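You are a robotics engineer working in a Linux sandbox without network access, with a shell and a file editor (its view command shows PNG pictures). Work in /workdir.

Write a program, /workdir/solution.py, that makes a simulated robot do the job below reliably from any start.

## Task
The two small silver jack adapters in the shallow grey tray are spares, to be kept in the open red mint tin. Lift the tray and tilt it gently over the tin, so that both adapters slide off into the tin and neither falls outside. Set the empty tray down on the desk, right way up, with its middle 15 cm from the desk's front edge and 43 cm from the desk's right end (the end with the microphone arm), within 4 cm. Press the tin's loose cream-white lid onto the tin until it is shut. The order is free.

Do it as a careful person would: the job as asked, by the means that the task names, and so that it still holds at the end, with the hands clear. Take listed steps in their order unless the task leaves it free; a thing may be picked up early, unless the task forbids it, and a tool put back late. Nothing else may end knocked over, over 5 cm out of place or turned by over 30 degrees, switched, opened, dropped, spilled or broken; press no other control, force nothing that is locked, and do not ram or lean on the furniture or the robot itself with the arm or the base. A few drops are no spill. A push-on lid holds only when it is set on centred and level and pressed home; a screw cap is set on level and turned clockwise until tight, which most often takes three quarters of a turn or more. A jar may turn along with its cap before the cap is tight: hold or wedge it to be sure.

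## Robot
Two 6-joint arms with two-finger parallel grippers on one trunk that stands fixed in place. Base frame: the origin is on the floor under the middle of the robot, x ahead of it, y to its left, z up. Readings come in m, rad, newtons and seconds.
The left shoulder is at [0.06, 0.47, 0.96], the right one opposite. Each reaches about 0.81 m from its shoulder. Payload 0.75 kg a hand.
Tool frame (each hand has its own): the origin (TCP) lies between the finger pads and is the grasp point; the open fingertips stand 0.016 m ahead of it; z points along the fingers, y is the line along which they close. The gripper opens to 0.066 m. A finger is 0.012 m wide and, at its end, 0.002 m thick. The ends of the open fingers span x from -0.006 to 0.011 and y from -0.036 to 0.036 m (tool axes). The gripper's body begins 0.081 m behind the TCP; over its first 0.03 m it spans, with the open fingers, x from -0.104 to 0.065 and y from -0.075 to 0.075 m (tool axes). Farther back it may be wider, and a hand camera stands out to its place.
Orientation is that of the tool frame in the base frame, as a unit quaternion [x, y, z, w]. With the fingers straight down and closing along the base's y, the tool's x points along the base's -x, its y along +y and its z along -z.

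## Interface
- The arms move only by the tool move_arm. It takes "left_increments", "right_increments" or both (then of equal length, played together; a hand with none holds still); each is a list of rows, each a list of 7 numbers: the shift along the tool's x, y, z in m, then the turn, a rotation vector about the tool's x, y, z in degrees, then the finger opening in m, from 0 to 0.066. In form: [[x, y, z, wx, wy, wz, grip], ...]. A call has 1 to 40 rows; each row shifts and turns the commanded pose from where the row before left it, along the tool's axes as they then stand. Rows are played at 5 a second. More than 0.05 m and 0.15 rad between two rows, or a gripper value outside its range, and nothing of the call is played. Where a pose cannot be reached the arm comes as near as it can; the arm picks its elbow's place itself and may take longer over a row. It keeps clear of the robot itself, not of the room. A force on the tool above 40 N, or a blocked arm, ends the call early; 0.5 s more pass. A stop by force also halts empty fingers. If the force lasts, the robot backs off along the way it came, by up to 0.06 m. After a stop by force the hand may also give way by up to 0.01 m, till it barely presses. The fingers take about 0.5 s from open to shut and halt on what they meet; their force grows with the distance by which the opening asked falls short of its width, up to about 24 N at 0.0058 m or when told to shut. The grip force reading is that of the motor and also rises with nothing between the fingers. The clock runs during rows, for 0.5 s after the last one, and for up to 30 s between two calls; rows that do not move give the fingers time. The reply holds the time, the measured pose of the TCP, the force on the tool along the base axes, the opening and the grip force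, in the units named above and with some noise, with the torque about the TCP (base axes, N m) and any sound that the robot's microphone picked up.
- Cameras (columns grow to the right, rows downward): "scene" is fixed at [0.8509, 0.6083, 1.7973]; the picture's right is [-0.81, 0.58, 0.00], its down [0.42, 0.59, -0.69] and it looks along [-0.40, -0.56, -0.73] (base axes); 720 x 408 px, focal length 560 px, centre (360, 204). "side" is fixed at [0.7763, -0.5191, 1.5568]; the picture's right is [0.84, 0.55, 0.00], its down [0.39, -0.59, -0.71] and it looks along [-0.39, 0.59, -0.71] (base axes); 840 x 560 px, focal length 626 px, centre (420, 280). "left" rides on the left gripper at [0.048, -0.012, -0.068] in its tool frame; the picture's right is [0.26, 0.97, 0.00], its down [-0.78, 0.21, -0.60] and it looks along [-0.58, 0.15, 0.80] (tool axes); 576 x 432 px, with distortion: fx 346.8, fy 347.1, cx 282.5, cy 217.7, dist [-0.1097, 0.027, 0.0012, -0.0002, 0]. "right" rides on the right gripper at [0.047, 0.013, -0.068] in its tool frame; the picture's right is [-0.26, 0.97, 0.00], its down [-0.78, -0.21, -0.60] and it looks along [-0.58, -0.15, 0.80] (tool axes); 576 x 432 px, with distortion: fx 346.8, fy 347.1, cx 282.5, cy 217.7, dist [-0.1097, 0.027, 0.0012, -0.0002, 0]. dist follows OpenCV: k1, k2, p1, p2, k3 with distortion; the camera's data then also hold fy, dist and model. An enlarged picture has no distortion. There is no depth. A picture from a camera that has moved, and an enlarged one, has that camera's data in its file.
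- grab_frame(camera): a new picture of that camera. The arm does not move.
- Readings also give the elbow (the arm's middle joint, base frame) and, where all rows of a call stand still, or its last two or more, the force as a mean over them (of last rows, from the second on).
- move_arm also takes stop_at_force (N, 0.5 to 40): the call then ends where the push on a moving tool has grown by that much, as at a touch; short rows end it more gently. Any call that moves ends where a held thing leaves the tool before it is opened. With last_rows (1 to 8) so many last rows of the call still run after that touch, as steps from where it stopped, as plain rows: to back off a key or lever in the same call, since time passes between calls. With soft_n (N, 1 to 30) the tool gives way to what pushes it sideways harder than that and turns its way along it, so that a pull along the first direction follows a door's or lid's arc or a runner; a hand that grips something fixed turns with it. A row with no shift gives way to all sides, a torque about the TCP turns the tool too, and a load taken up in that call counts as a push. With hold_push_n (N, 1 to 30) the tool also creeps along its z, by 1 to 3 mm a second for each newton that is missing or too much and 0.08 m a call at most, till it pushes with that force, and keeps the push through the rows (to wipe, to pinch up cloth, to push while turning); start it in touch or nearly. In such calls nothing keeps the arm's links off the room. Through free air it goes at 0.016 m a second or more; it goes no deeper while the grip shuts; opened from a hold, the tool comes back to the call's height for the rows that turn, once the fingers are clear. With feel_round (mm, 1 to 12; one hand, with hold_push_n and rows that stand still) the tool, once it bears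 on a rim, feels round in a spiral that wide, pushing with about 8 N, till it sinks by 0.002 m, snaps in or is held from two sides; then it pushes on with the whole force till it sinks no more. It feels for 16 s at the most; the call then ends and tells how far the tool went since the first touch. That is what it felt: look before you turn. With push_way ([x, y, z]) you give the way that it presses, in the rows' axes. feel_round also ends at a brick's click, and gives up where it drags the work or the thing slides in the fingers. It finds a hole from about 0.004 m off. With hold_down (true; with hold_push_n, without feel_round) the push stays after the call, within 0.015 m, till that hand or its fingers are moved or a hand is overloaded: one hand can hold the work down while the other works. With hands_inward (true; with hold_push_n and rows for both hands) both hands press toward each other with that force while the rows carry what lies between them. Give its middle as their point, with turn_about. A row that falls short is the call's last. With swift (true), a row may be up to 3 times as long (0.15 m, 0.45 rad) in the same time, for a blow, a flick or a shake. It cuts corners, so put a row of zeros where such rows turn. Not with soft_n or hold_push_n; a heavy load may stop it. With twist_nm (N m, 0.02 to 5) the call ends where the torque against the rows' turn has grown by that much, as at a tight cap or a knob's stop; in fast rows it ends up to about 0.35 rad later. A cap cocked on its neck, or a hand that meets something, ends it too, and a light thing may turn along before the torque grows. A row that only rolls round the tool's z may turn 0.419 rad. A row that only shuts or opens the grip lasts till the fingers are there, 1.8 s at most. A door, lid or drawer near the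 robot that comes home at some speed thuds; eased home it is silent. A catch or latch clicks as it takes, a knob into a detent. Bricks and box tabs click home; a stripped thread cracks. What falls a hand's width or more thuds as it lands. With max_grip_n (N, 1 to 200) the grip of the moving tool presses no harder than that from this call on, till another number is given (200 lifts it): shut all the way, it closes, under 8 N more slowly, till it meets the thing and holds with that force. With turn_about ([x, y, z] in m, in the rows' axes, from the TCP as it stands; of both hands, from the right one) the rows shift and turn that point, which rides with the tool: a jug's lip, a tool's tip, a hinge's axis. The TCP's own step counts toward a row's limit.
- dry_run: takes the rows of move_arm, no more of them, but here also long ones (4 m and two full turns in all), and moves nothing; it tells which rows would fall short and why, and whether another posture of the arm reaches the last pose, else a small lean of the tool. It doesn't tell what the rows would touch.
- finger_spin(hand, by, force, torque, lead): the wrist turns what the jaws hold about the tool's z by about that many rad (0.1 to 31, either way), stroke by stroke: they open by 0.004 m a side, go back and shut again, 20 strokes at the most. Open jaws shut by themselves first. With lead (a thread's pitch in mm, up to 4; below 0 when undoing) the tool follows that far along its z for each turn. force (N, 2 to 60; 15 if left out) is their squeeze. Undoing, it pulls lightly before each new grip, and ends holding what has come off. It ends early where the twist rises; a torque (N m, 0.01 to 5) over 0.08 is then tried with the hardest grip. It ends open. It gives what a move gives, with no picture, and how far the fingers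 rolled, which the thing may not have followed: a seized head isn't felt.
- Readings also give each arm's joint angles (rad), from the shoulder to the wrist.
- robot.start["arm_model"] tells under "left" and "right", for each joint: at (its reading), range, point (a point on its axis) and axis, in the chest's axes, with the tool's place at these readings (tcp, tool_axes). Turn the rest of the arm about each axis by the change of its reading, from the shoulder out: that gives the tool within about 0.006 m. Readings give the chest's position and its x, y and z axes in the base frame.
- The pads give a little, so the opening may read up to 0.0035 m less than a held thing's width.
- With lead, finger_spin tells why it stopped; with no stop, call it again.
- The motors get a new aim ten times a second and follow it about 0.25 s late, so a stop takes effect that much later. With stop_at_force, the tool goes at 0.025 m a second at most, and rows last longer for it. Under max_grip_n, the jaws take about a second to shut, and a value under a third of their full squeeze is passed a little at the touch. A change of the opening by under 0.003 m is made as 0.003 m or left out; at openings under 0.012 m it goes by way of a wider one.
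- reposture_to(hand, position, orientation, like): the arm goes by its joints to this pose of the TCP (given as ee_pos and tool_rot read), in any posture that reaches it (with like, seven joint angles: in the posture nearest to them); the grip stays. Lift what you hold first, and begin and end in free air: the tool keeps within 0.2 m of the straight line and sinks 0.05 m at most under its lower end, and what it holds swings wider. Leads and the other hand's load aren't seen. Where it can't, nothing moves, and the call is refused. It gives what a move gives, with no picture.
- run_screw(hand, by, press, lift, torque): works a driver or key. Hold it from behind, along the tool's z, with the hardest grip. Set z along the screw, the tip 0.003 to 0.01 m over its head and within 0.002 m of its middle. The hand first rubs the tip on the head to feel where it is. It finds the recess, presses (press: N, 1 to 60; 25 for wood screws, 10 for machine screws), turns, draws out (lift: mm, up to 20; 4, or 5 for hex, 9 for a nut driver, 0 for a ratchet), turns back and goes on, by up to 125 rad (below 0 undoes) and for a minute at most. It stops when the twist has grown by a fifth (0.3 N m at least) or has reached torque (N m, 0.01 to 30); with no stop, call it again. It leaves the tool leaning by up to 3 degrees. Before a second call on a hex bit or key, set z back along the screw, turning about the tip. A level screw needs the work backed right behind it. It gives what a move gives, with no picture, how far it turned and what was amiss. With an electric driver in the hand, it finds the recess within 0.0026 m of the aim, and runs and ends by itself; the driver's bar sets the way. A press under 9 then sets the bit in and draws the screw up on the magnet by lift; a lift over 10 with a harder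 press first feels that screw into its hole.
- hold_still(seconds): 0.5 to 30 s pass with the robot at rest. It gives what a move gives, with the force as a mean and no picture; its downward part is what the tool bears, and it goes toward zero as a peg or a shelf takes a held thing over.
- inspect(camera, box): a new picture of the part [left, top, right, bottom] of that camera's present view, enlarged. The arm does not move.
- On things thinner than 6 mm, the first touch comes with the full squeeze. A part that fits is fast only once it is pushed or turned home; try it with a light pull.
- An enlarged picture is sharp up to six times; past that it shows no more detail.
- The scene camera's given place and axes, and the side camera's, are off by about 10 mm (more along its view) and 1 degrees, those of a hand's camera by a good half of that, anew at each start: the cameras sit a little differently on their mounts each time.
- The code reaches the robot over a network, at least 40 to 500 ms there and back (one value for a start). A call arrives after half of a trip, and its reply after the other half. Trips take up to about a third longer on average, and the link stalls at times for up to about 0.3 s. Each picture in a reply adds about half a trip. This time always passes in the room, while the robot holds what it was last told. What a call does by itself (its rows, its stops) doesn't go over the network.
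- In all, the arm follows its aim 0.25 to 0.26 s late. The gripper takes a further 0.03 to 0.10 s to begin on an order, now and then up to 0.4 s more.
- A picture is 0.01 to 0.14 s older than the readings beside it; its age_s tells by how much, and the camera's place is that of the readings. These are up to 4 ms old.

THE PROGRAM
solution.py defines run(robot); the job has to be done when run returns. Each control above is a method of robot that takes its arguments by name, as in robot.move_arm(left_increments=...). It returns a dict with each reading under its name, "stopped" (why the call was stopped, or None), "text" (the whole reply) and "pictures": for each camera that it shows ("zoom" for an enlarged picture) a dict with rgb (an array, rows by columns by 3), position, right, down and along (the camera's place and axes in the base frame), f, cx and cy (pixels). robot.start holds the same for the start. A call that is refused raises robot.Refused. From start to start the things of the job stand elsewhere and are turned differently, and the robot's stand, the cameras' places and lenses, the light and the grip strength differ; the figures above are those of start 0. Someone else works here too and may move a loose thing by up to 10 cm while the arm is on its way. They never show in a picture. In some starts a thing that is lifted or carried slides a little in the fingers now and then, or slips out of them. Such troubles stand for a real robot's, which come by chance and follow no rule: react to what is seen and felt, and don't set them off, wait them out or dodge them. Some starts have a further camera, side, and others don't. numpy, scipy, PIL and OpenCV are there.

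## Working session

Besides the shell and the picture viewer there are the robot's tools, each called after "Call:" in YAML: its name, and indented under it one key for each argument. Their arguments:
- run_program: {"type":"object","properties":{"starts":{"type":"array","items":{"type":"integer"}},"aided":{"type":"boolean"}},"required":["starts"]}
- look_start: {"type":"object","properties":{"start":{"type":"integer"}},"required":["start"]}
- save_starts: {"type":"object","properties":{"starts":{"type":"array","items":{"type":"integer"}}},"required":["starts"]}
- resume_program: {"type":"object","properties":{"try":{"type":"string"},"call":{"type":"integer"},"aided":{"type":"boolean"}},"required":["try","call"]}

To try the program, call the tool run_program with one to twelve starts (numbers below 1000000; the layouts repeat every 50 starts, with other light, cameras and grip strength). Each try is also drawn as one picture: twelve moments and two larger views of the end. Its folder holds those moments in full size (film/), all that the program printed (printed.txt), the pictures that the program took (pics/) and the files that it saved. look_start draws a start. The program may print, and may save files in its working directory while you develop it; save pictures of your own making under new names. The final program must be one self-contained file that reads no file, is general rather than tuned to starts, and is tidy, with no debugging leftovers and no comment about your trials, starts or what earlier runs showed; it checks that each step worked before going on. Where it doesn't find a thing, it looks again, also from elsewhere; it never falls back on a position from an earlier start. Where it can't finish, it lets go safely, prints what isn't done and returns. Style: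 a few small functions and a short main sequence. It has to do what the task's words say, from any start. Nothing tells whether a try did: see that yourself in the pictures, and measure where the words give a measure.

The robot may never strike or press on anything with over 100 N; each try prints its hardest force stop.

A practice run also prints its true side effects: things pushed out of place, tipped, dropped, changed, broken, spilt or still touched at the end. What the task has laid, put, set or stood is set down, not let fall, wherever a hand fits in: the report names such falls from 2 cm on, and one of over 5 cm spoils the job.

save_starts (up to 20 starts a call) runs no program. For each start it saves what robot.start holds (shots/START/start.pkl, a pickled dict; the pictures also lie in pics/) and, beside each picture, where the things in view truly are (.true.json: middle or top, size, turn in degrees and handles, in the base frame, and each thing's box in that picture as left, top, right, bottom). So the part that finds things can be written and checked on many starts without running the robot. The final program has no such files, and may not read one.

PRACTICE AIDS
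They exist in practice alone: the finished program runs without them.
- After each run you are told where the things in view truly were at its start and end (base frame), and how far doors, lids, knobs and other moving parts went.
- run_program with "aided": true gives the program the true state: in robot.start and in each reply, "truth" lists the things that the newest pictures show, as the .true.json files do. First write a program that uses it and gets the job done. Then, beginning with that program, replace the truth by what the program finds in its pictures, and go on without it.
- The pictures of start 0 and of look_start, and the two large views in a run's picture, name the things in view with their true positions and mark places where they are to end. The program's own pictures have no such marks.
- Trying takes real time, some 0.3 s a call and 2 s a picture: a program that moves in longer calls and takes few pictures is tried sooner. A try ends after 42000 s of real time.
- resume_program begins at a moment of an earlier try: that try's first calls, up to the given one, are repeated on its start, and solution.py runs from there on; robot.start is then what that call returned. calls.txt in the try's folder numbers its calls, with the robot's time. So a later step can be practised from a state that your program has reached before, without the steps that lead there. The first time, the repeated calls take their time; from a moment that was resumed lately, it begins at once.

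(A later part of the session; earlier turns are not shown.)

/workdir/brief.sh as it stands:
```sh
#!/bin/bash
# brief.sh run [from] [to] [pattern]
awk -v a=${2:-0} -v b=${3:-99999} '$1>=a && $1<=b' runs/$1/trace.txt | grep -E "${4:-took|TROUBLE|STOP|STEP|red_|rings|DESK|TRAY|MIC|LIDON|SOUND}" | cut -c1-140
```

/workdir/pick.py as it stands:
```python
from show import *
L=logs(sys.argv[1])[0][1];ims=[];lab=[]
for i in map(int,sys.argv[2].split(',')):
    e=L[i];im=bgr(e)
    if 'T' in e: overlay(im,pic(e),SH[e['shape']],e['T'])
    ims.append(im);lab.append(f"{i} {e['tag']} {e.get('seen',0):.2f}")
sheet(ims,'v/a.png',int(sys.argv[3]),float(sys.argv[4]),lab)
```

Call:
run_program:
  starts: [86,100,104,101,102,103,105,106,108,109,110,111]
  aided: true

```text
start 86: the program ran to its end; ended at 453 s after 319 calls; force stops 0; side effects: none; picture: runs/060_start86/film.png
truly, at the start (base frame, m): badge blank tray middle [0.5, -0.08, 0.807], turned -90.0 degrees; mint tin middle [0.565, 0.072, 0.835], turned -153.0 degrees; jack adapter middle [0.5, -0.096, 0.809], turned -90.0 degrees; jack adapter middle [0.509, -0.071, 0.809], turned -90.0 degrees; studio desk top [0.52, 0.09, 0.8], turned -90.0 degrees; microphone boom middle [0.522, -0.236, 1.223], turned to 45.0 degrees (shut -5.0, open 45.0); mint tin lid middle [0.5, 0.2, 0.806], turned -90.0 degrees
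truly, at the end (base frame, m): badge blank tray middle [0.478, -0.209, 0.807], turned -118.0 degrees; mint tin middle [0.567, 0.064, 0.835], turned -143.0 degrees; jack adapter middle [0.575, 0.061, 0.808], turned 32.0 degrees; jack adapter middle [0.561, 0.071, 0.808], turned -130.0 degrees; studio desk top [0.52, 0.09, 0.8], turned -90.0 degrees; microphone arm middle [0.395, -0.529, 0.965], turned to -20.0 degrees (shut -20.0, open 80.0); headphones middle [0.521, 0.445, 0.842], turned -70.0 degrees; computer mouse middle [0.44, -0.38, 0.679], turned -98.0 degrees; microphone boom middle [0.522, -0.236, 1.223], turned to 45.0 degrees (shut -5.0, open 45.0); computer keyboard middle [0.409, 0.17, 0.667], turned -90.0 degrees; right shift key middle [0.391, 0.094, 0.678], slid to -0.0 (shut 0.0, open 0.002); mint tin lid middle [0.567, 0.064, 0.876], turned -144.0 degrees; enter key middle [0.412, 0.087, 0.678], slid to -0.0 (shut 0.0, open 0.002); right arrow key middle [0.367, 0.009, 0.678], slid to -0.0 (shut 0.0, open 0.002); left arrow key middle [0.367, 0.048, 0.678], slid to -0.0 (shut 0.0, open 0.002)
truly, parts that move: microphone boom turns from -5 (shut) to 45 (open) degrees: 45 at the start, 45 to 45 on the way, 45 at the end; microphone arm turns from -20 (shut) to 80 (open) degrees: -20 at the start, -20 to -20 on the way, -20 at the end; space bar slides from 0 (shut) to 2 (open) mm: -0 at the start, -0 to -0 on the way, -0 at the end; function key slides from 0 (shut) to 2 (open) mm: -0 at the start, -0 to -0 on the way, -0 at the end; right alt key slides from 0 (shut) to 2 (open) mm: -0 at the start, -0 to -0 on the way, -0 at the end; left alt key slides from 0 (shut) to 2 (open) mm: -0 at the start, -0 to -0 on the way, -0 at the end; right control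 key slides from 0 (shut) to 2 (open) mm: -0 at the start, -0 to -0 on the way, -0 at the end; left control key slides from 0 (shut) to 2 (open) mm: -0 at the start, -0 to -0 on the way, -0 at the end
The job is done.

start 100: the program ran to its end; ended at 1272 s after 805 calls; force stops 0; side effects: red tin was pushed out of place; picture: runs/060_start100/film.png
truly, at the start (base frame, m): badge blank tray middle [0.5, -0.18, 0.807], turned -90.0 degrees; mint tin middle [0.623, 0.044, 0.835], turned 93.0 degrees; jack adapter middle [0.5, -0.196, 0.809], turned -90.0 degrees; jack adapter middle [0.509, -0.171, 0.809], turned -90.0 degrees; studio desk top [0.52, -0.01, 0.8], turned -90.0 degrees; microphone boom middle [0.522, -0.336, 1.223], turned to 45.0 degrees (shut -5.0, open 45.0); mint tin lid middle [0.5, 0.1, 0.806], turned -90.0 degrees; headphones middle [0.521, 0.345, 0.842], turned -70.0 degrees
truly, at the end (base frame, m): badge blank tray middle [0.482, -0.303, 0.807], turned -112.0 degrees; mint tin middle [0.416, -0.005, 0.835], turned 73.0 degrees; jack adapter middle [0.425, -0.014, 0.808], turned 73.0 degrees; jack adapter middle [0.406, 0.0, 0.808], turned 60.0 degrees; studio desk top [0.52, -0.01, 0.8], turned -90.0 degrees; headphones middle [0.521, 0.345, 0.842], turned -70.0 degrees; right arrow key middle [0.367, -0.091, 0.678], slid to -0.0 (shut 0.0, open 0.002); microphone arm middle [0.395, -0.629, 0.965], turned to -20.0 degrees (shut -20.0, open 80.0); down arrow key middle [0.367, -0.072, 0.678], slid to -0.0 (shut 0.0, open 0.002); headphone lead middle [0.495, 0.523, 0.808]; microphone boom middle [0.522, -0.336, 1.223], turned to 45.0 degrees (shut -5.0, open 45.0); up arrow key middle [0.387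, -0.072, 0.678], slid to -0.0 (shut 0.0, open 0.002); left arrow key middle [0.367, -0.052, 0.678], slid to -0.0 (shut 0.0, open 0.002); computer mouse middle [0.44, -0.48, 0.679], turned -98.0 degrees; mint tin lid middle [0.526, 0.071, 0.806], turned -86.0 degrees; comma key middle [0.391, 0.073, 0.678], slid to -0.0 (shut 0.0, open 0.002)
truly, parts that move: microphone boom turns from -5 (shut) to 45 (open) degrees: 45 at the start, 45 to 45 on the way, 45 at the end; left alt key slides from 0 (shut) to 2 (open) mm: -0 at the start, -0 to -0 on the way, -0 at the end; function key slides from 0 (shut) to 2 (open) mm: -0 at the start, -0 to -0 on the way, -0 at the end; left control key slides from 0 (shut) to 2 (open) mm: -0 at the start, -0 to -0 on the way, -0 at the end; space bar slides from 0 (shut) to 2 (open) mm: -0 at the start, -0 to -0 on the way, -0 at the end; right alt key slides from 0 (shut) to 2 (open) mm: -0 at the start, -0 to -0 on the way, -0 at the end; full stop key slides from 0 (shut) to 2 (open) mm: -0 at the start, -0 to -0 on the way, -0 at the end; slash key slides from 0 (shut) to 2 (open) mm: -0 at the start, -0 to -0 on the way, -0 at the end
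Trouble: the right arm has stopped in row 7 (right hand): the held thing left the tool; the commanded pose is now the measured one.
Trouble: the right arm has stopped in row 10 (right hand): the held thing left the tool; the commanded pose is now the measured one.
Trouble: the tin is not seen where it should be.
Trouble: the tin is not seen where it should be.
Trouble: the tin is not seen where it should be.
Trouble: the tin is not seen where it should be.
Trouble: the tin is not seen where it should be.
Trouble: the tin is not seen where it should be.
Trouble: the tin is not seen where it should be.
Trouble: the tin is not seen where it should be.
Trouble: the tin is not seen where it should be.
Trouble: the tin is not seen where it should be.
Not done: shutting the tin, putting the tin back with its lid shut.

start 104: the program ran to its end; ended at 446 s after 357 calls; force stops 0; side effects: none; picture: runs/060_start104/film.png
truly, at the start (base frame, m): badge blank tray middle [0.4, -0.18, 0.807], turned -90.0 degrees; mint tin middle [0.514, 0.035, 0.835], turned 129.0 degrees; jack adapter middle [0.4, -0.196, 0.809], turned -90.0 degrees; jack adapter middle [0.409, -0.171, 0.809], turned -90.0 degrees; studio desk top [0.42, -0.01, 0.8], turned -90.0 degrees; microphone boom middle [0.422, -0.336, 1.223], turned to 45.0 degrees (shut -5.0, open 45.0); mint tin lid middle [0.4, 0.1, 0.806], turned -90.0 degrees; gate pedal footswitch middle [0.566, -0.192, 0.847], slid to -0.0 (shut 0.0, open 0.004); headphones middle [0.421, 0.345, 0.842], turned -70.0 degrees; preamp power switch middle [0.632, -0.29, 0.911], turned to 38.0 degrees (shut 0.0, open 38.0); chorus pedal footswitch middle [0.596, -0.117, 0.847], slid to -0.0 (shut 0.0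, open 0.004); preamp phantom switch middle [0.632, -0.335, 0.902], turned to -0.0 degrees (shut 0.0, open 38.0); gate pedal middle [0.6, -0.195, 0.82], turned -95.0 degrees; gate pedal depth knob middle [0.633, -0.213, 0.848], turned to 108.0 degrees (shut 0.0, open 270.0); pick box lid middle [0.62, -0.035, 0.849], turned -78.0 degrees; gate pedal level knob middle [0.635, -0.183, 0.848], turned to 108.0 degrees (shut 0.0, open 270.0)
truly, at the end (base frame, m): badge blank tray middle [0.374, -0.307, 0.807], turned -115.0 degrees; mint tin middle [0.525, 0.032, 0.835], turned 125.0 degrees; jack adapter middle [0.532, 0.032, 0.808], turned -56.0 degrees; jack adapter middle [0.516, 0.019, 0.808], turned 124.0 degrees; studio desk top [0.42, -0.01, 0.8], turned -90.0 degrees; headphones middle [0.421, 0.345, 0.842], turned -70.0 degrees; microphone boom middle [0.422, -0.336, 1.223], turned to 45.0 degrees (shut -5.0, open 45.0); headphone lead middle [0.395, 0.523, 0.808]; left control key middle [0.267, 0.236, 0.678], slid to -0.0 (shut 0.0, open 0.002); right arrow key middle [0.267, -0.091, 0.678], slid to -0.0 (shut 0.0, open 0.002); left alt key middle [0.267, 0.207, 0.678], slid to -0.0 (shut 0.0, open 0.002); function key middle [0.267, 0.182, 0.678], slid to -0.0 (shut 0.0, open 0.002); down arrow key middle [0.267, -0.072, 0.678], slid to -0.0 (shut 0.0, open 0.002); microphone arm middle [0.295, -0.629, 0.965], turned to -20.0 degrees (shut -20.0, open 80.0); left arrow key middle [0.267, -0.052, 0.678], slid to -0.0 (shut 0.0, open 0.002); gate pedal footswitch middle [0.566, -0.192, 0.847], slid to -0.0 (shut 0.0, open 0.004)
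truly, parts that move: microphone boom turns from -5 (shut) to 45 (open) degrees: 45 at the start, 45 to 45 on the way, 45 at the end; gate pedal footswitch slides from 0 (shut) to 4 (open) mm: -0 at the start, -0 to -0 on the way, -0 at the end; preamp power switch turns from 0 (shut) to 38 (open) degrees: 38 at the start, 38 to 38 on the way, 38 at the end; chorus pedal footswitch slides from 0 (shut) to 4 (open) mm: -0 at the start, -0 to -0 on the way, -0 at the end; preamp phantom switch turns from 0 (shut) to 38 (open) degrees: -0 at the start, -0 to -0 on the way, -0 at the end; gate pedal depth knob turns from 0 (shut) to 270 (open) degrees: 108 at the start, 108 to 108 on the way, 108 at the end; gate pedal level knob turns from 0 (shut) to 270 (open) degrees: 108 at the start, 108 to 108 on the way, 108 at the end; right arrow key slides from 0 (shut) to 2 (open) mm: -0 at the start, -0 to -0 on the way, -0 at the end
Trouble: the left arm has stopped in row 5 (left hand): the held thing left the tool; the commanded pose is now the measured one.
The job is done.

start 101: the program ran to its end; ended at 451 s after 348 calls; force stops 0; side effects: none; picture: runs/060_start101/film.png
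truly, at the start (base frame, m): badge blank tray middle [0.5, -0.13, 0.807], turned -90.0 degrees; mint tin middle [0.579, 0.003, 0.835], turned 19.0 degrees; jack adapter middle [0.5, -0.146, 0.809], turned -90.0 degrees; jack adapter middle [0.509, -0.121, 0.809], turned -90.0 degrees; studio desk top [0.52, 0.04, 0.8], turned -90.0 degrees; microphone boom middle [0.522, -0.286, 1.223], turned to 45.0 degrees (shut -5.0, open 45.0); mint tin lid middle [0.5, 0.15, 0.806], turned -90.0 degrees
truly, at the end (base frame, m): badge blank tray middle [0.488, -0.247, 0.807], turned -115.0 degrees; mint tin middle [0.575, 0.009, 0.835], turned 22.0 degrees; jack adapter middle [0.568, 0.026, 0.812], turned 22.0 degrees; jack adapter middle [0.572, 0.007, 0.808], turned 58.0 degrees; studio desk top [0.52, 0.04, 0.8], turned -90.0 degrees; headphones middle [0.521, 0.394, 0.842], turned -70.0 degrees; microphone arm middle [0.394, -0.579, 0.965], turned to -20.0 degrees (shut -20.0, open 80.0); microphone boom middle [0.522, -0.286, 1.223], turned to 45.0 degrees (shut -5.0, open 45.0); computer mouse middle [0.44, -0.43, 0.679], turned -98.0 degrees; right arrow key middle [0.367, -0.041, 0.678], slid to -0.0 (shut 0.0, open 0.002); down arrow key middle [0.367, -0.022, 0.678], slid to -0.0 (shut 0.0, open 0.002); up arrow key middle [0.387, -0.022, 0.678], slid to -0.0 (shut 0.0, open 0.002); computer keyboard middle [0.409, 0.12, 0.667], turned -90.0 degrees; headphone lead middle [0.496, 0.573, 0.808]
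truly, parts that move: microphone boom turns from -5 (shut) to 45 (open) degrees: 45 at the start, 45 to 45 on the way, 45 at the end; microphone arm turns from -20 (shut) to 80 (open) degrees: -20 at the start, -20 to -20 on the way, -20 at the end; function key slides from 0 (shut) to 2 (open) mm: -0 at the start, -0 to -0 on the way, -0 at the end; space bar slides from 0 (shut) to 2 (open) mm: -0 at the start, -0 to -0 on the way, -0 at the end; left alt key slides from 0 (shut) to 2 (open) mm: -0 at the start, -0 to -0 on the way, -0 at the end; left control key slides from 0 (shut) to 2 (open) mm: -0 at the start, -0 to -0 on the way, -0 at the end; right alt key slides from 0 (shut) to 2 (open) mm: -0 at the start, -0 to -0 on the way, -0 at the end; slash key slides from 0 (shut) to 2 (open) mm: -0 at the start, -0 to -0 on the way, -0 at the end
The job is done.

start 102: the program ran to its end; ended at 482 s after 338 calls; force stops 0; side effects: none; picture: runs/060_start102/film.png
truly, at the start (base frame, m): badge blank tray middle [0.4, -0.18, 0.807], turned -90.0 degrees; mint tin middle [0.509, 0.019, 0.835], turned 78.0 degrees; jack adapter middle [0.4, -0.196, 0.809], turned -90.0 degrees; jack adapter middle [0.409, -0.171, 0.809], turned -90.0 degrees; studio desk top [0.42, -0.01, 0.8], turned -90.0 degrees; microphone boom middle [0.422, -0.336, 1.223], turned to 45.0 degrees (shut -5.0, open 45.0); mint tin lid middle [0.4, 0.1, 0.806], turned -90.0 degrees; headphones middle [0.421, 0.344, 0.842], turned -70.0 degrees; gate pedal footswitch middle [0.566, -0.192, 0.847], slid to -0.0 (shut 0.0, open 0.004); chorus pedal footswitch middle [0.596, -0.117, 0.847], slid to -0.0 (shut 0.0, open 0.004)
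truly, at the end (base frame, m): badge blank tray middle [0.381, -0.288, 0.807], turned -114.0 degrees; mint tin middle [0.517, 0.023, 0.835], turned 76.0 degrees; jack adapter middle [0.505, 0.032, 0.808], turned 84.0 degrees; jack adapter middle [0.522, 0.029, 0.808], turned 106.0 degrees; studio desk top [0.42, -0.01, 0.8], turned -90.0 degrees; headphones middle [0.421, 0.344, 0.842], turned -70.0 degrees; microphone boom middle [0.422, -0.336, 1.223], turned to 45.0 degrees (shut -5.0, open 45.0); headphone lead middle [0.396, 0.523, 0.808]; right arrow key middle [0.267, -0.091, 0.678], slid to -0.0 (shut 0.0, open 0.002); microphone arm middle [0.294, -0.629, 0.965], turned to -20.0 degrees (shut -20.0, open 80.0); down arrow key middle [0.267, -0.072, 0.678], slid to -0.0 (shut 0.0, open 0.002); left arrow key middle [0.267, -0.052, 0.678], slid to -0.0 (shut 0.0, open 0.002); gate pedal footswitch middle [0.566, -0.192, 0.847], slid to -0.0 (shut 0.0, open 0.004); space bar middle [0.267, 0.11, 0.678], slid to -0.0 (shut 0.0, open 0.002); right control key middle [0.267, 0.004, 0.678], slid to -0.0 (shut 0.0, open 0.002); preamp power switch middle [0.632, -0.29, 0.911], turned to 38.0 degrees (shut 0.0, open 38.0)
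truly, parts that move: microphone boom turns from -5 (shut) to 45 (open) degrees: 45 at the start, 45 to 45 on the way, 45 at the end; gate pedal footswitch slides from 0 (shut) to 4 (open) mm: -0 at the start, -0 to -0 on the way, -0 at the end; chorus pedal footswitch slides from 0 (shut) to 4 (open) mm: -0 at the start, -0 to -0 on the way, -0 at the end; microphone arm turns from -20 (shut) to 80 (open) degrees: -20 at the start, -20 to -20 on the way, -20 at the end; monitor controller mono switch turns from 0 (shut) to 38 (open) degrees: -0 at the start, -0 to -0 on the way, -0 at the end; left alt key slides from 0 (shut) to 2 (open) mm: -0 at the start, -0 to -0 on the way, -0 at the end; function key slides from 0 (shut) to 2 (open) mm: -0 at the start, -0 to -0 on the way, -0 at the end; left control key slides from 0 (shut) to 2 (open) mm: -0 at the start, -0 to -0 on the way, -0 at the end
The job is done.

start 103: the program ran to its end; ended at 473 s after 358 calls; force stops 0; side effects: none; picture: runs/060_start103/film.png
truly, at the start (base frame, m): badge blank tray middle [0.45, -0.13, 0.807], turned -90.0 degrees; mint tin middle [0.351, 0.049, 0.835], turned 151.0 degrees; jack adapter middle [0.45, -0.146, 0.809], turned -90.0 degrees; jack adapter middle [0.459, -0.121, 0.809], turned -90.0 degrees; studio desk top [0.47, 0.04, 0.8], turned -90.0 degrees; microphone boom middle [0.472, -0.286, 1.223], turned to 45.0 degrees (shut -5.0, open 45.0); mint tin lid middle [0.45, 0.15, 0.806], turned -90.0 degrees; gate pedal footswitch middle [0.616, -0.142, 0.847], slid to -0.0 (shut 0.0, open 0.004); headphones middle [0.471, 0.395, 0.842], turned -70.0 degrees
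truly, at the end (base frame, m): badge blank tray middle [0.443, -0.253, 0.807], turned -113.0 degrees; mint tin middle [0.355, 0.046, 0.835], turned 151.0 degrees; jack adapter middle [0.356, 0.058, 0.808], turned 136.0 degrees; jack adapter middle [0.351, 0.04, 0.808], turned 129.0 degrees; studio desk top [0.47, 0.04, 0.8], turned -90.0 degrees; headphones middle [0.471, 0.395, 0.842], turned -70.0 degrees; mint tin lid middle [0.355, 0.046, 0.876], turned -30.0 degrees; microphone arm middle [0.345, -0.579, 0.965], turned to -20.0 degrees (shut -20.0, open 80.0); microphone boom middle [0.472, -0.286, 1.223], turned to 45.0 degrees (shut -5.0, open 45.0); computer mouse middle [0.39, -0.43, 0.679], turned -98.0 degrees; right arrow key middle [0.317, -0.041, 0.678], slid to -0.0 (shut 0.0, open 0.002); headphone lead middle [0.445, 0.573, 0.808]; down arrow key middle [0.317, -0.022, 0.678], slid to -0.0 (shut 0.0, open 0.002); right alt key middle [0.317, 0.084, 0.678], slid to -0.0 (shut 0.0, open 0.002); computer keyboard middle [0.359, 0.12, 0.667], turned -90.0 degrees; left arrow key middle [0.317, -0.002, 0.678], slid to -0.0 (shut 0.0, open 0.002)
truly, parts that move: microphone boom turns from -5 (shut) to 45 (open) degrees: 45 at the start, 45 to 45 on the way, 45 at the end; gate pedal footswitch slides from 0 (shut) to 4 (open) mm: -0 at the start, -0 to -0 on the way, -0 at the end; microphone arm turns from -20 (shut) to 80 (open) degrees: -20 at the start, -20 to -20 on the way, -20 at the end; right control key slides from 0 (shut) to 2 (open) mm: -0 at the start, -0 to -0 on the way, -0 at the end; right arrow key slides from 0 (shut) to 2 (open) mm: -0 at the start, -0 to -0 on the way, -0 at the end; down arrow key slides from 0 (shut) to 2 (open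) mm: -0 at the start, -0 to -0 on the way, -0 at the end; function key slides from 0 (shut) to 2 (open) mm: -0 at the start, -0 to -0 on the way, -0 at the end; c key slides from 0 (shut) to 2 (open) mm: -0 at the start, -0 to -0 on the way, -0 at the end
The job is done.

start 105: the program ran to its end; ended at 453 s after 367 calls; force stops 0; side effects: none; picture: runs/060_start105/film.png
truly, at the start (base frame, m): badge blank tray middle [0.5, -0.18, 0.807], turned -90.0 degrees; mint tin middle [0.564, -0.014, 0.835], turned 71.0 degrees; jack adapter middle [0.5, -0.196, 0.809], turned -90.0 degrees; jack adapter middle [0.509, -0.171, 0.809], turned -90.0 degrees; studio desk top [0.52, -0.01, 0.8], turned -90.0 degrees; microphone boom middle [0.522, -0.336, 1.223], turned to 45.0 degrees (shut -5.0, open 45.0); mint tin lid middle [0.5, 0.1, 0.806], turned -90.0 degrees; headphones middle [0.521, 0.344, 0.842], turned -70.0 degrees
truly, at the end (base frame, m): badge blank tray middle [0.48, -0.303, 0.807], turned -113.0 degrees; mint tin middle [0.566, -0.016, 0.835], turned 70.0 degrees; jack adapter middle [0.572, -0.015, 0.808], turned 74.0 degrees; jack adapter middle [0.56, -0.016, 0.808], turned 78.0 degrees; studio desk top [0.52, -0.01, 0.8], turned -90.0 degrees; headphones middle [0.521, 0.344, 0.842], turned -70.0 degrees; right arrow key middle [0.367, -0.091, 0.678], slid to -0.0 (shut 0.0, open 0.002); down arrow key middle [0.367, -0.072, 0.678], slid to -0.0 (shut 0.0, open 0.002); microphone arm middle [0.394, -0.629, 0.965], turned to -20.0 degrees (shut -20.0, open 80.0); up arrow key middle [0.387, -0.072, 0.678], slid to -0.0 (shut 0.0, open 0.002); microphone boom middle [0.522, -0.336, 1.223], turned to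 45.0 degrees (shut -5.0, open 45.0); left arrow key middle [0.367, -0.052, 0.678], slid to -0.0 (shut 0.0, open 0.002); headphone lead middle [0.496, 0.523, 0.808]; computer mouse middle [0.44, -0.48, 0.679], turned -98.0 degrees; right shift key middle [0.391, -0.006, 0.678], slid to -0.0 (shut 0.0, open 0.002); enter key middle [0.412, -0.013, 0.678], slid to -0.0 (shut 0.0, open 0.002)
truly, parts that move: microphone boom turns from -5 (shut) to 45 (open) degrees: 45 at the start, 45 to 45 on the way, 45 at the end; left alt key slides from 0 (shut) to 2 (open) mm: -0 at the start, -0 to -0 on the way, -0 at the end; function key slides from 0 (shut) to 2 (open) mm: -0 at the start, -0 to -0 on the way, -0 at the end; left control key slides from 0 (shut) to 2 (open) mm: -0 at the start, -0 to -0 on the way, -0 at the end; space bar slides from 0 (shut) to 2 (open) mm: -0 at the start, -0 to -0 on the way, -0 at the end; comma key slides from 0 (shut) to 2 (open) mm: -0 at the start, -0 to -0 on the way, -0 at the end; full stop key slides from 0 (shut) to 2 (open) mm: -0 at the start, -0 to -0 on the way, -0 at the end; right alt key slides from 0 (shut) to 2 (open) mm: -0 at the start, -0 to -0 on the way, -0 at the end
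Trouble: the right arm has stopped in row 9 (right hand): the held thing left the tool; the commanded pose is now the measured one.
The job is done.

start 106: the program ran to its end; ended at 412 s after 338 calls; force stops 0; side effects: none; picture: runs/060_start106/film.png
truly, at the start (base frame, m): badge blank tray middle [0.45, -0.18, 0.807], turned -90.0 degrees; mint tin middle [0.587, -0.015, 0.835], turned 36.0 degrees; jack adapter middle [0.45, -0.196, 0.809], turned -90.0 degrees; jack adapter middle [0.459, -0.171, 0.809], turned -90.0 degrees; studio desk top [0.47, -0.01, 0.8], turned -90.0 degrees; microphone boom middle [0.472, -0.336, 1.223], turned to 45.0 degrees (shut -5.0, open 45.0); mint tin lid middle [0.45, 0.1, 0.806], turned -90.0 degrees; headphones middle [0.471, 0.344, 0.842], turned -70.0 degrees; gate pedal footswitch middle [0.616, -0.192, 0.847], slid to -0.0 (shut 0.0, open 0.004)
truly, at the end (base frame, m): badge blank tray middle [0.44, -0.299, 0.807], turned -112.0 degrees; mint tin middle [0.579, -0.015, 0.835], turned 33.0 degrees; jack adapter middle [0.573, -0.005, 0.808], turned 42.0 degrees; jack adapter middle [0.582, -0.022, 0.808], turned 54.0 degrees; studio desk top [0.47, -0.01, 0.8], turned -90.0 degrees; headphones middle [0.471, 0.344, 0.842], turned -70.0 degrees; microphone boom middle [0.472, -0.336, 1.223], turned to 45.0 degrees (shut -5.0, open 45.0); right arrow key middle [0.317, -0.091, 0.678], slid to -0.0 (shut 0.0, open 0.002); down arrow key middle [0.317, -0.072, 0.678], slid to -0.0 (shut 0.0, open 0.002); microphone arm middle [0.344, -0.629, 0.965], turned to -20.0 degrees (shut -20.0, open 80.0); up arrow key middle [0.337, -0.072, 0.678], slid to -0.0 (shut 0.0, open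 0.002); headphone lead middle [0.446, 0.523, 0.808]; left arrow key middle [0.317, -0.052, 0.678], slid to -0.0 (shut 0.0, open 0.002); right shift key middle [0.341, -0.006, 0.678], slid to -0.0 (shut 0.0, open 0.002); right control key middle [0.317, 0.004, 0.678], slid to -0.0 (shut 0.0, open 0.002); gate pedal footswitch middle [0.616, -0.192, 0.847], slid to -0.0 (shut 0.0, open 0.004)
truly, parts that move: microphone boom turns from -5 (shut) to 45 (open) degrees: 45 at the start, 45 to 45 on the way, 45 at the end; gate pedal footswitch slides from 0 (shut) to 4 (open) mm: -0 at the start, -0 to -0 on the way, -0 at the end; right arrow key slides from 0 (shut) to 2 (open) mm: -0 at the start, -0 to -0 on the way, -0 at the end; down arrow key slides from 0 (shut) to 2 (open) mm: -0 at the start, -0 to -0 on the way, -0 at the end; left arrow key slides from 0 (shut) to 2 (open) mm: -0 at the start, -0 to -0 on the way, -0 at the end; up arrow key slides from 0 (shut) to 2 (open) mm: -0 at the start, -0 to -0 on the way, -0 at the end; right control key slides from 0 (shut) to 2 (open) mm: -0 at the start, -0 to -0 on the way, -0 at the end; left alt key slides from 0 (shut) to 2 (open) mm: -0 at the start, -0 to -0 on the way, -0 at the end
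The job is done.

start 108: the program ran to its end; ended at 389 s after 326 calls; force stops 0; side effects: none; picture: runs/060_start108/film.png
truly, at the start (base frame, m): badge blank tray middle [0.4, -0.13, 0.807], turned -90.0 degrees; mint tin middle [0.53, 0.101, 0.835], turned 176.0 degrees; jack adapter middle [0.4, -0.146, 0.809], turned -90.0 degrees; jack adapter middle [0.409, -0.121, 0.809], turned -90.0 degrees; studio desk top [0.42, 0.04, 0.8], turned -90.0 degrees; microphone boom middle [0.422, -0.286, 1.223], turned to 45.0 degrees (shut -5.0, open 45.0); mint tin lid middle [0.4, 0.15, 0.806], turned -90.0 degrees; gate pedal footswitch middle [0.566, -0.142, 0.847], slid to -0.0 (shut 0.0, open 0.004); headphones middle [0.421, 0.394, 0.842], turned -70.0 degrees; chorus pedal footswitch middle [0.596, -0.067, 0.847], slid to -0.0 (shut 0.0, open 0.004); preamp power switch middle [0.632, -0.24, 0.911], turned to 38.0 degrees (shut 0.0, open 38.0)
truly, at the end (base frame, m): badge blank tray middle [0.387, -0.24, 0.807], turned -114.0 degrees; mint tin middle [0.531, 0.099, 0.835], turned 177.0 degrees; jack adapter middle [0.525, 0.096, 0.813], turned -173.0 degrees; jack adapter middle [0.542, 0.099, 0.808], turned -130.0 degrees; studio desk top [0.42, 0.04, 0.8], turned -90.0 degrees; headphones middle [0.421, 0.394, 0.842], turned -70.0 degrees; microphone arm middle [0.294, -0.579, 0.965], turned to -20.0 degrees (shut -20.0, open 80.0); microphone boom middle [0.422, -0.286, 1.223], turned to 45.0 degrees (shut -5.0, open 45.0); headphone lead middle [0.396, 0.573, 0.808]; right arrow key middle [0.267, -0.041, 0.678], slid to -0.0 (shut 0.0, open 0.002); mint tin lid middle [0.531, 0.099, 0.876], turned -4.0 degrees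; down arrow key middle [0.267, -0.022, 0.678], slid to -0.0 (shut 0.0, open 0.002); gate pedal footswitch middle [0.566, -0.142, 0.847], slid to -0.0 (shut 0.0, open 0.004); computer keyboard middle [0.309, 0.12, 0.667], turned -90.0 degrees; left arrow key middle [0.267, -0.002, 0.678], slid to -0.0 (shut 0.0, open 0.002); preamp phantom switch middle [0.632, -0.285, 0.902], turned to -0.0 degrees (shut 0.0, open 38.0)
truly, parts that move: microphone boom turns from -5 (shut) to 45 (open) degrees: 45 at the start, 45 to 45 on the way, 45 at the end; gate pedal footswitch slides from 0 (shut) to 4 (open) mm: -0 at the start, -0 to -0 on the way, -0 at the end; chorus pedal footswitch slides from 0 (shut) to 4 (open) mm: -0 at the start, -0 to -0 on the way, -0 at the end; preamp power switch turns from 0 (shut) to 38 (open) degrees: 38 at the start, 38 to 38 on the way, 38 at the end; microphone arm turns from -20 (shut) to 80 (open) degrees: -20 at the start, -20 to -20 on the way, -20 at the end; function key slides from 0 (shut) to 2 (open) mm: -0 at the start, -0 to -0 on the way, -0 at the end; left alt key slides from 0 (shut) to 2 (open) mm: -0 at the start, -0 to -0 on the way, -0 at the end; space bar slides from 0 (shut) to 2 (open) mm: -0 at the start, -0 to -0 on the way, -0 at the end
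The job is done.

start 109: the program ran to its end; ended at 722 s after 442 calls; force stops 0; side effects: none; picture: runs/060_start109/film.png
truly, at the start (base frame, m): badge blank tray middle [0.5, -0.18, 0.807], turned -90.0 degrees; mint tin middle [0.574, 0.057, 0.835], turned 99.0 degrees; jack adapter middle [0.5, -0.196, 0.809], turned -90.0 degrees; jack adapter middle [0.509, -0.171, 0.809], turned -90.0 degrees; studio desk top [0.52, -0.01, 0.8], turned -90.0 degrees; microphone boom middle [0.522, -0.336, 1.223], turned to 45.0 degrees (shut -5.0, open 45.0); mint tin lid middle [0.5, 0.1, 0.806], turned -90.0 degrees; headphones middle [0.521, 0.344, 0.842], turned -70.0 degrees
truly, at the end (base frame, m): badge blank tray middle [0.473, -0.302, 0.807], turned -116.0 degrees; mint tin middle [0.577, 0.07, 0.835], turned 98.0 degrees; jack adapter middle [0.584, 0.076, 0.808], turned 101.0 degrees; jack adapter middle [0.563, 0.067, 0.808], turned 102.0 degrees; studio desk top [0.52, -0.01, 0.8], turned -90.0 degrees; headphones middle [0.521, 0.344, 0.842], turned -70.0 degrees; right arrow key middle [0.367, -0.091, 0.678], slid to -0.0 (shut 0.0, open 0.002); microphone arm middle [0.394, -0.629, 0.965], turned to -20.0 degrees (shut -20.0, open 80.0); down arrow key middle [0.367, -0.072, 0.678], slid to -0.0 (shut 0.0, open 0.002); microphone boom middle [0.522, -0.336, 1.223], turned to 45.0 degrees (shut -5.0, open 45.0); up arrow key middle [0.387, -0.072, 0.678], slid to -0.0 (shut 0.0, open 0.002); headphone lead middle [0.496, 0.523, 0.808]; left arrow key middle [0.367, -0.052, 0.678], slid to -0.0 (shut 0.0, open 0.002); computer mouse middle [0.44, -0.48, 0.679], turned -98.0 degrees; mint tin lid middle [0.577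, 0.07, 0.876], turned -82.0 degrees; right control key middle [0.367, 0.004, 0.678], slid to -0.0 (shut 0.0, open 0.002)
truly, parts that move: microphone boom turns from -5 (shut) to 45 (open) degrees: 45 at the start, 45 to 45 on the way, 45 at the end; left alt key slides from 0 (shut) to 2 (open) mm: -0 at the start, -0 to -0 on the way, -0 at the end; function key slides from 0 (shut) to 2 (open) mm: -0 at the start, -0 to -0 on the way, -0 at the end; left control key slides from 0 (shut) to 2 (open) mm: -0 at the start, -0 to -0 on the way, -0 at the end; space bar slides from 0 (shut) to 2 (open) mm: -0 at the start, -0 to -0 on the way, -0 at the end; m key slides from 0 (shut) to 2 (open) mm: -0 at the start, -0 to -0 on the way, -0 at the end; comma key slides from 0 (shut) to 2 (open) mm: -0 at the start, -0 to -0 on the way, -0 at the end; full stop key slides from 0 (shut) to 2 (open) mm: -0 at the start, -0 to -0 on the way, -0 at the end
Trouble: the right arm has stopped in row 1 (right hand): the held thing left the tool; the commanded pose is now the measured one.
The job is done.

start 110: the program ran to its end; ended at 454 s after 342 calls; force stops 0; side effects: none; picture: runs/060_start110/film.png
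truly, at the start (base frame, m): badge blank tray middle [0.4, -0.13, 0.807], turned -90.0 degrees; mint tin middle [0.321, 0.052, 0.835], turned 168.0 degrees; jack adapter middle [0.4, -0.146, 0.809], turned -90.0 degrees; jack adapter middle [0.409, -0.121, 0.809], turned -90.0 degrees; studio desk top [0.42, 0.04, 0.8], turned -90.0 degrees; microphone boom middle [0.422, -0.286, 1.223], turned to 45.0 degrees (shut -5.0, open 45.0); mint tin lid middle [0.4, 0.15, 0.806], turned -90.0 degrees; gate pedal footswitch middle [0.566, -0.142, 0.847], slid to -0.0 (shut 0.0, open 0.004); headphones middle [0.421, 0.395, 0.842], turned -70.0 degrees; chorus pedal footswitch middle [0.596, -0.067, 0.847], slid to -0.0 (shut 0.0, open 0.004); preamp power switch middle [0.632, -0.239, 0.911], turned to 38.0 degrees (shut 0.0, open 38.0); pick box lid middle [0.62, 0.015, 0.849], turned -78.0 degrees; gate pedal middle [0.6, -0.145, 0.82], turned -95.0 degrees
truly, at the end (base frame, m): badge blank tray middle [0.399, -0.252, 0.807], turned -113.0 degrees; mint tin middle [0.307, 0.042, 0.835], turned 158.0 degrees; jack adapter middle [0.298, 0.032, 0.808], turned 157.0 degrees; jack adapter middle [0.312, 0.047, 0.808], turned 146.0 degrees; studio desk top [0.42, 0.04, 0.8], turned -90.0 degrees; headphones middle [0.421, 0.395, 0.842], turned -70.0 degrees; mint tin lid middle [0.307, 0.042, 0.876], turned -22.0 degrees; microphone arm middle [0.295, -0.579, 0.965], turned to -20.0 degrees (shut -20.0, open 80.0); microphone boom middle [0.422, -0.286, 1.223], turned to 45.0 degrees (shut -5.0, open 45.0); headphone lead middle [0.395, 0.573, 0.808]; right arrow key middle [0.267, -0.041, 0.678], slid to -0.0 (shut 0.0, open 0.002); gate pedal footswitch middle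 [0.566, -0.142, 0.847], slid to -0.0 (shut 0.0, open 0.004); down arrow key middle [0.267, -0.022, 0.678], slid to -0.0 (shut 0.0, open 0.002); computer keyboard middle [0.309, 0.12, 0.667], turned -90.0 degrees; preamp phantom switch middle [0.632, -0.285, 0.902], turned to -0.0 degrees (shut 0.0, open 38.0); preamp power switch middle [0.632, -0.239, 0.911], turned to 38.0 degrees (shut 0.0, open 38.0)
truly, parts that move: microphone boom turns from -5 (shut) to 45 (open) degrees: 45 at the start, 45 to 45 on the way, 45 at the end; gate pedal footswitch slides from 0 (shut) to 4 (open) mm: -0 at the start, -0 to -0 on the way, -0 at the end; chorus pedal footswitch slides from 0 (shut) to 4 (open) mm: -0 at the start, -0 to -0 on the way, -0 at the end; preamp power switch turns from 0 (shut) to 38 (open) degrees: 38 at the start, 38 to 38 on the way, 38 at the end; microphone arm turns from -20 (shut) to 80 (open) degrees: -20 at the start, -20 to -20 on the way, -20 at the end; monitor controller mono switch turns from 0 (shut) to 38 (open) degrees: -0 at the start, -0 to -0 on the way, -0 at the end; function key slides from 0 (shut) to 2 (open) mm: -0 at the start, -0 to -0 on the way, -0 at the end; space bar slides from 0 (shut) to 2 (open) mm: -0 at the start, -0 to -0 on the way, -0 at the end
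The job is done.

start 111: the program ran to its end; ended at 480 s after 327 calls; force stops 0; side effects: none; picture: runs/060_start111/film.png
truly, at the start (base frame, m): badge blank tray middle [0.45, -0.13, 0.807], turned -90.0 degrees; mint tin middle [0.356, 0.04, 0.835], turned 73.0 degrees; jack adapter middle [0.45, -0.146, 0.809], turned -90.0 degrees; jack adapter middle [0.459, -0.121, 0.809], turned -90.0 degrees; studio desk top [0.47, 0.04, 0.8], turned -90.0 degrees; microphone boom middle [0.472, -0.286, 1.223], turned to 45.0 degrees (shut -5.0, open 45.0); mint tin lid middle [0.45, 0.15, 0.806], turned -90.0 degrees; gate pedal footswitch middle [0.616, -0.142, 0.847], slid to -0.0 (shut 0.0, open 0.004); microphone arm middle [0.344, -0.579, 0.965], turned to -20.0 degrees (shut -20.0, open 80.0); preamp power switch middle [0.682, -0.24, 0.911], turned to 38.0 degrees (shut 0.0, open 38.0); preamp phantom switch middle [0.682, -0.285, 0.902], turned to -0.0 degrees (shut 0.0, open 38.0); headphones middle [0.471, 0.394, 0.842], turned -70.0 degrees
truly, at the end (base frame, m): badge blank tray middle [0.435, -0.236, 0.807], turned -111.0 degrees; mint tin middle [0.34, 0.027, 0.835], turned 61.0 degrees; jack adapter middle [0.348, 0.029, 0.808], turned 63.0 degrees; jack adapter middle [0.335, 0.037, 0.808], turned 63.0 degrees; studio desk top [0.47, 0.04, 0.8], turned -90.0 degrees; headphones middle [0.471, 0.394, 0.842], turned -70.0 degrees; microphone arm middle [0.344, -0.579, 0.965], turned to -20.0 degrees (shut -20.0, open 80.0); mint tin lid middle [0.34, 0.027, 0.876], turned -121.0 degrees; microphone boom middle [0.472, -0.286, 1.223], turned to 45.0 degrees (shut -5.0, open 45.0); computer mouse middle [0.39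, -0.43, 0.679], turned -98.0 degrees; right arrow key middle [0.317, -0.041, 0.678], slid to -0.0 (shut 0.0, open 0.002); down arrow key middle [0.317, -0.022, 0.678], slid to -0.0 (shut 0.0, open 0.002); right alt key middle [0.317, 0.084, 0.678], slid to -0.0 (shut 0.0, open 0.002); computer keyboard middle [0.359, 0.12, 0.667], turned -90.0 degrees; headphone lead middle [0.446, 0.573, 0.808]; left arrow key middle [0.317, -0.002, 0.678], slid to -0.0 (shut 0.0, open 0.002)
truly, parts that move: microphone boom turns from -5 (shut) to 45 (open) degrees: 45 at the start, 45 to 45 on the way, 45 at the end; gate pedal footswitch slides from 0 (shut) to 4 (open) mm: -0 at the start, -0 to -0 on the way, -0 at the end; microphone arm turns from -20 (shut) to 80 (open) degrees: -20 at the start, -20 to -20 on the way, -20 at the end; preamp power switch turns from 0 (shut) to 38 (open) degrees: 38 at the start, 38 to 38 on the way, 38 at the end; preamp phantom switch turns from 0 (shut) to 38 (open) degrees: -0 at the start, -0 to -0 on the way, -0 at the end; function key slides from 0 (shut) to 2 (open) mm: -0 at the start, -0 to -0 on the way, -0 at the end; space bar slides from 0 (shut) to 2 (open) mm: -0 at the start, -0 to -0 on the way, -0 at the end; b key slides from 0 (shut) to 2 (open) mm: -0 at the start, -0 to -0 on the way, -0 at the end
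The job is done.
```

```bash
cd /workdir; ./brief.sh 060_start100 0 520 | head -60; echo; ./brief.sh 060_start100 440 560 '.' | head -70
```

```text
15 view_desk TROUBLE the tray is not seen standing near its place
22 view_desk TROUBLE the tray is not seen standing near its place
29 view_desk TROUBLE the tray is not seen standing near its place
36 view_desk TROUBLE the tray is not seen standing near its place
43 view_desk TROUBLE the tray is not seen standing near its place
49 view_desk TROUBLE the tray is not seen standing near its place
54 DESK (34, 0.23, 0.65, 0.013) tray rel 162,552,0/0,0,89 true 160,550
58 TRAY miss False true 160,550
64 view_desk TROUBLE the edges of the desk are not seen
69 DESK (28, 0.25, 0.55, 0.022) tray rel 162,552,-0/0,0,89 true 160,550
79 ==== STEP survey True [('tin', '623,44,800', 93), ('lid', '500,100,800', -90)]
84 TRAY miss 116,41,0/0,0,23 true 160,550
100 took tray right lean 20 to 490,-301,800/0,0,65
104 STOP right elbow 83 stopped in row 7 (right hand): the held thing left the tool; the commanded pose 
104 move TROUBLE the right arm has stopped in row 7 (right hand): the held thing left the tool; the commanded pose is now the measured one
112 TRAY miss 84,22,0/0,0,16 true 162,513
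127 took tray right lean 20 to 490,-301,800/0,0,65
146 TRAY miss -7,-6,0/0,0,1 true 152,420
159 took tin left lean 50 to 430,-0,800/0,0,-95
194 took tray right lean 25 to 461,-19,947/-65,0,74
270 STOP right elbow 90 stopped in row 10 (right hand): the held thing left the tool; the commanded pose
270 move TROUBLE the right arm has stopped in row 10 (right hand): the held thing left the tool; the commanded pose is now the measured one
272 MIC 73 nudge
273 MIC 70 park
290 TRAY miss -3,5,0/0,0,1 true 142,427
290 ==== STEP fill_tin True [('tin', '416,-5,800', 73), ('lid', '500,100,800', -90)]
294 TRAY miss -4,6,0/0,0,1 true 142,427
294 ==== STEP place_tray True [('tin', '416,-5,800', 73), ('lid', '500,100,800', -90)]
306 #87 rings True
323 took lid left lean 20 to 419,-7,895/0,0,73
333 set_lid TROUBLE the tin is not seen where it should be
366 took lid left lean 20 to 419,-8,895/0,0,74
376 set_lid TROUBLE the tin is not seen where it should be
410 took lid left lean 20 to 418,-7,895/0,0,74
420 set_lid TROUBLE the tin is not seen where it should be
452 took lid left lean 30 to 419,-7,895/0,0,74
476 set_lid TROUBLE the tin is not seen where it should be
508 took lid left lean 30 to 418,-7,895/0,0,73

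442 #106 examine lid 0.98 504,91,794/0,0,92 G 5,-2,-6 E 1,1,-6/1
444 #107 take lid 0.96 505,86,799/0,3,91 G 1,-5,5 E 2,-4,-1/0
451 touch left 2,-0,1 17
452 grip left 0.0518
452 took lid left lean 30 to 419,-7,895/0,0,74
457 #108 set_lid lid 0.72 507,86,829/0,2,92 G 1,3,1 E 2,-2,1/0
461 #109 set_lid lid 0.79 423,2,893/-0,-0,74 G 0,0,-1 E 1,-2,1/-1
462 #110 set_lid tin 0.16 417,-9,796/-1,-1,74 G -1,-2,-5 E 1,-4,-4/1
470 #111 set_lid lid 0.79 413,-8,880/-0,-1,74 G -0,0,0 E 0,-2,2/0
471 #112 set_lid tin 0.16 415,-10,797/0,1,73 G -2,-1,1 E -0,-4,-3/-0
475 #113 set_lid lid 0.81 417,-8,883/0,1,73 G -0,-0,-0 E 1,-2,2/-0
476 #114 set_lid tin 0.15 415,-10,798/0,2,73 G -1,-1,1 E -1,-5,-2/-0
476 set_lid TROUBLE the tin is not seen where it should be
485 touch left 2,-2,1 11
494 #115 examine tin 0.89 418,-7,793/-0,0,73 G -3,6,-7 E 3,-2,-7/0
497 #116 examine lid 0.98 507,87,794/0,0,93 G 6,-4,-6 E 0,0,-6/1
499 #117 take lid 0.94 509,82,799/0,3,92 G 2,-5,4 E 2,-4,-1/0
507 touch left 2,-1,1 15
508 grip left 0.0518
508 took lid left lean 30 to 418,-7,895/0,0,73
513 #118 set_lid lid 0.72 509,84,827/1,1,92 G 0,3,0 E 3,-3,2/-0
517 #119 set_lid lid 0.80 422,1,897/-0,0,73 G -0,0,-0 E 0,-2,1/-1
518 #120 set_lid tin 0.15 415,-10,796/0,0,73 G -3,-3,-4 E -1,-5,-4/-0
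522 #121 set_lid lid 0.79 415,-11,879/0,-0,73 G -0,-1,0 E 0,-3,1/-1
523 #122 set_lid tin 0.15 415,-9,801/1,1,72 G -0,1,4 E -1,-4,1/-1
527 #123 set_lid lid 0.80 417,-7,886/1,1,71 G 0,1,-0 E 0,-3,1/-1
528 #124 set_lid tin 0.14 417,-9,799/-0,1,74 G 2,-1,-1 E 1,-4,-1/1
528 set_lid TROUBLE the tin is not seen where it should be
539 touch left 3,-3,0 10
548 #125 examine tin 0.88 419,-7,793/-0,-0,-106 G -3,6,-7 E 3,-2,-7/1
551 #126 examine lid 0.98 512,84,794/0,0,93 G 8,-3,-6 E 0,0,-6/0
553 #127 take lid 0.96 513,79,799/0,3,93 G 1,-5,5 E 1,-4,-1/-0
```

```bash
cd /workdir; python3 pick.py 060_start100 110,112,114,124 2 1; grep -h "set_lid tin" runs/0{49,50,57,60}_start*/trace.txt | awk '{print $5}' | sort -n | awk '{a[NR]=$1} END{for(i=0;i<=20;i++) printf "%s ", a[int(1+(NR-1)*i/20)]; print NR}'; for r in runs/0{49,50,57,60}_start*; do echo -n "$(basename $r):"; grep -h "set_lid tin" $r/trace.txt | awk '{print $5}' | sort -n | head -1 | tr '\n' ' '; done
```

```text
0.10 0.15 0.17 0.22 0.23 0.24 0.24 0.25 0.26 0.26 0.27 0.28 0.28 0.29 0.31 0.32 0.33 0.35 0.37 0.39 0.45 161
049_start51:0.32 049_start54:0.24 049_start58:0.23 049_start60:0.33 049_start61:0.19 049_start62:0.26 049_start64:0.26 049_start66:0.24 049_start67:0.26 049_start68:0.23 049_start69:0.29 049_start70:0.24 050_start66:0.22 050_start71:0.25 050_start72:0.27 050_start73:0.31 050_start74:0.25 050_start75:0.22 050_start76:0.24 050_start77:0.25 050_start78:0.24 050_start79:0.33 050_start80:0.26 050_start81:0.23 057_start100:057_start104:0.25 057_start107:0.26 057_start75:0.22 057_start79:0.31 057_start82:0.23 057_start83:0.28 057_start85:0.27 057_start86:0.28 057_start87:0.32 057_start88:0.25 057_start89:0.26 060_start100:0.10 060_start101:0.23 060_start102:0.25 060_start103:0.36 060_start104:0.25 060_start105:0.28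 060_start106:0.37 060_start108:0.28 060_start109:0.25 060_start110:0.25 060_start111:0.39 060_start86:0.34 
```

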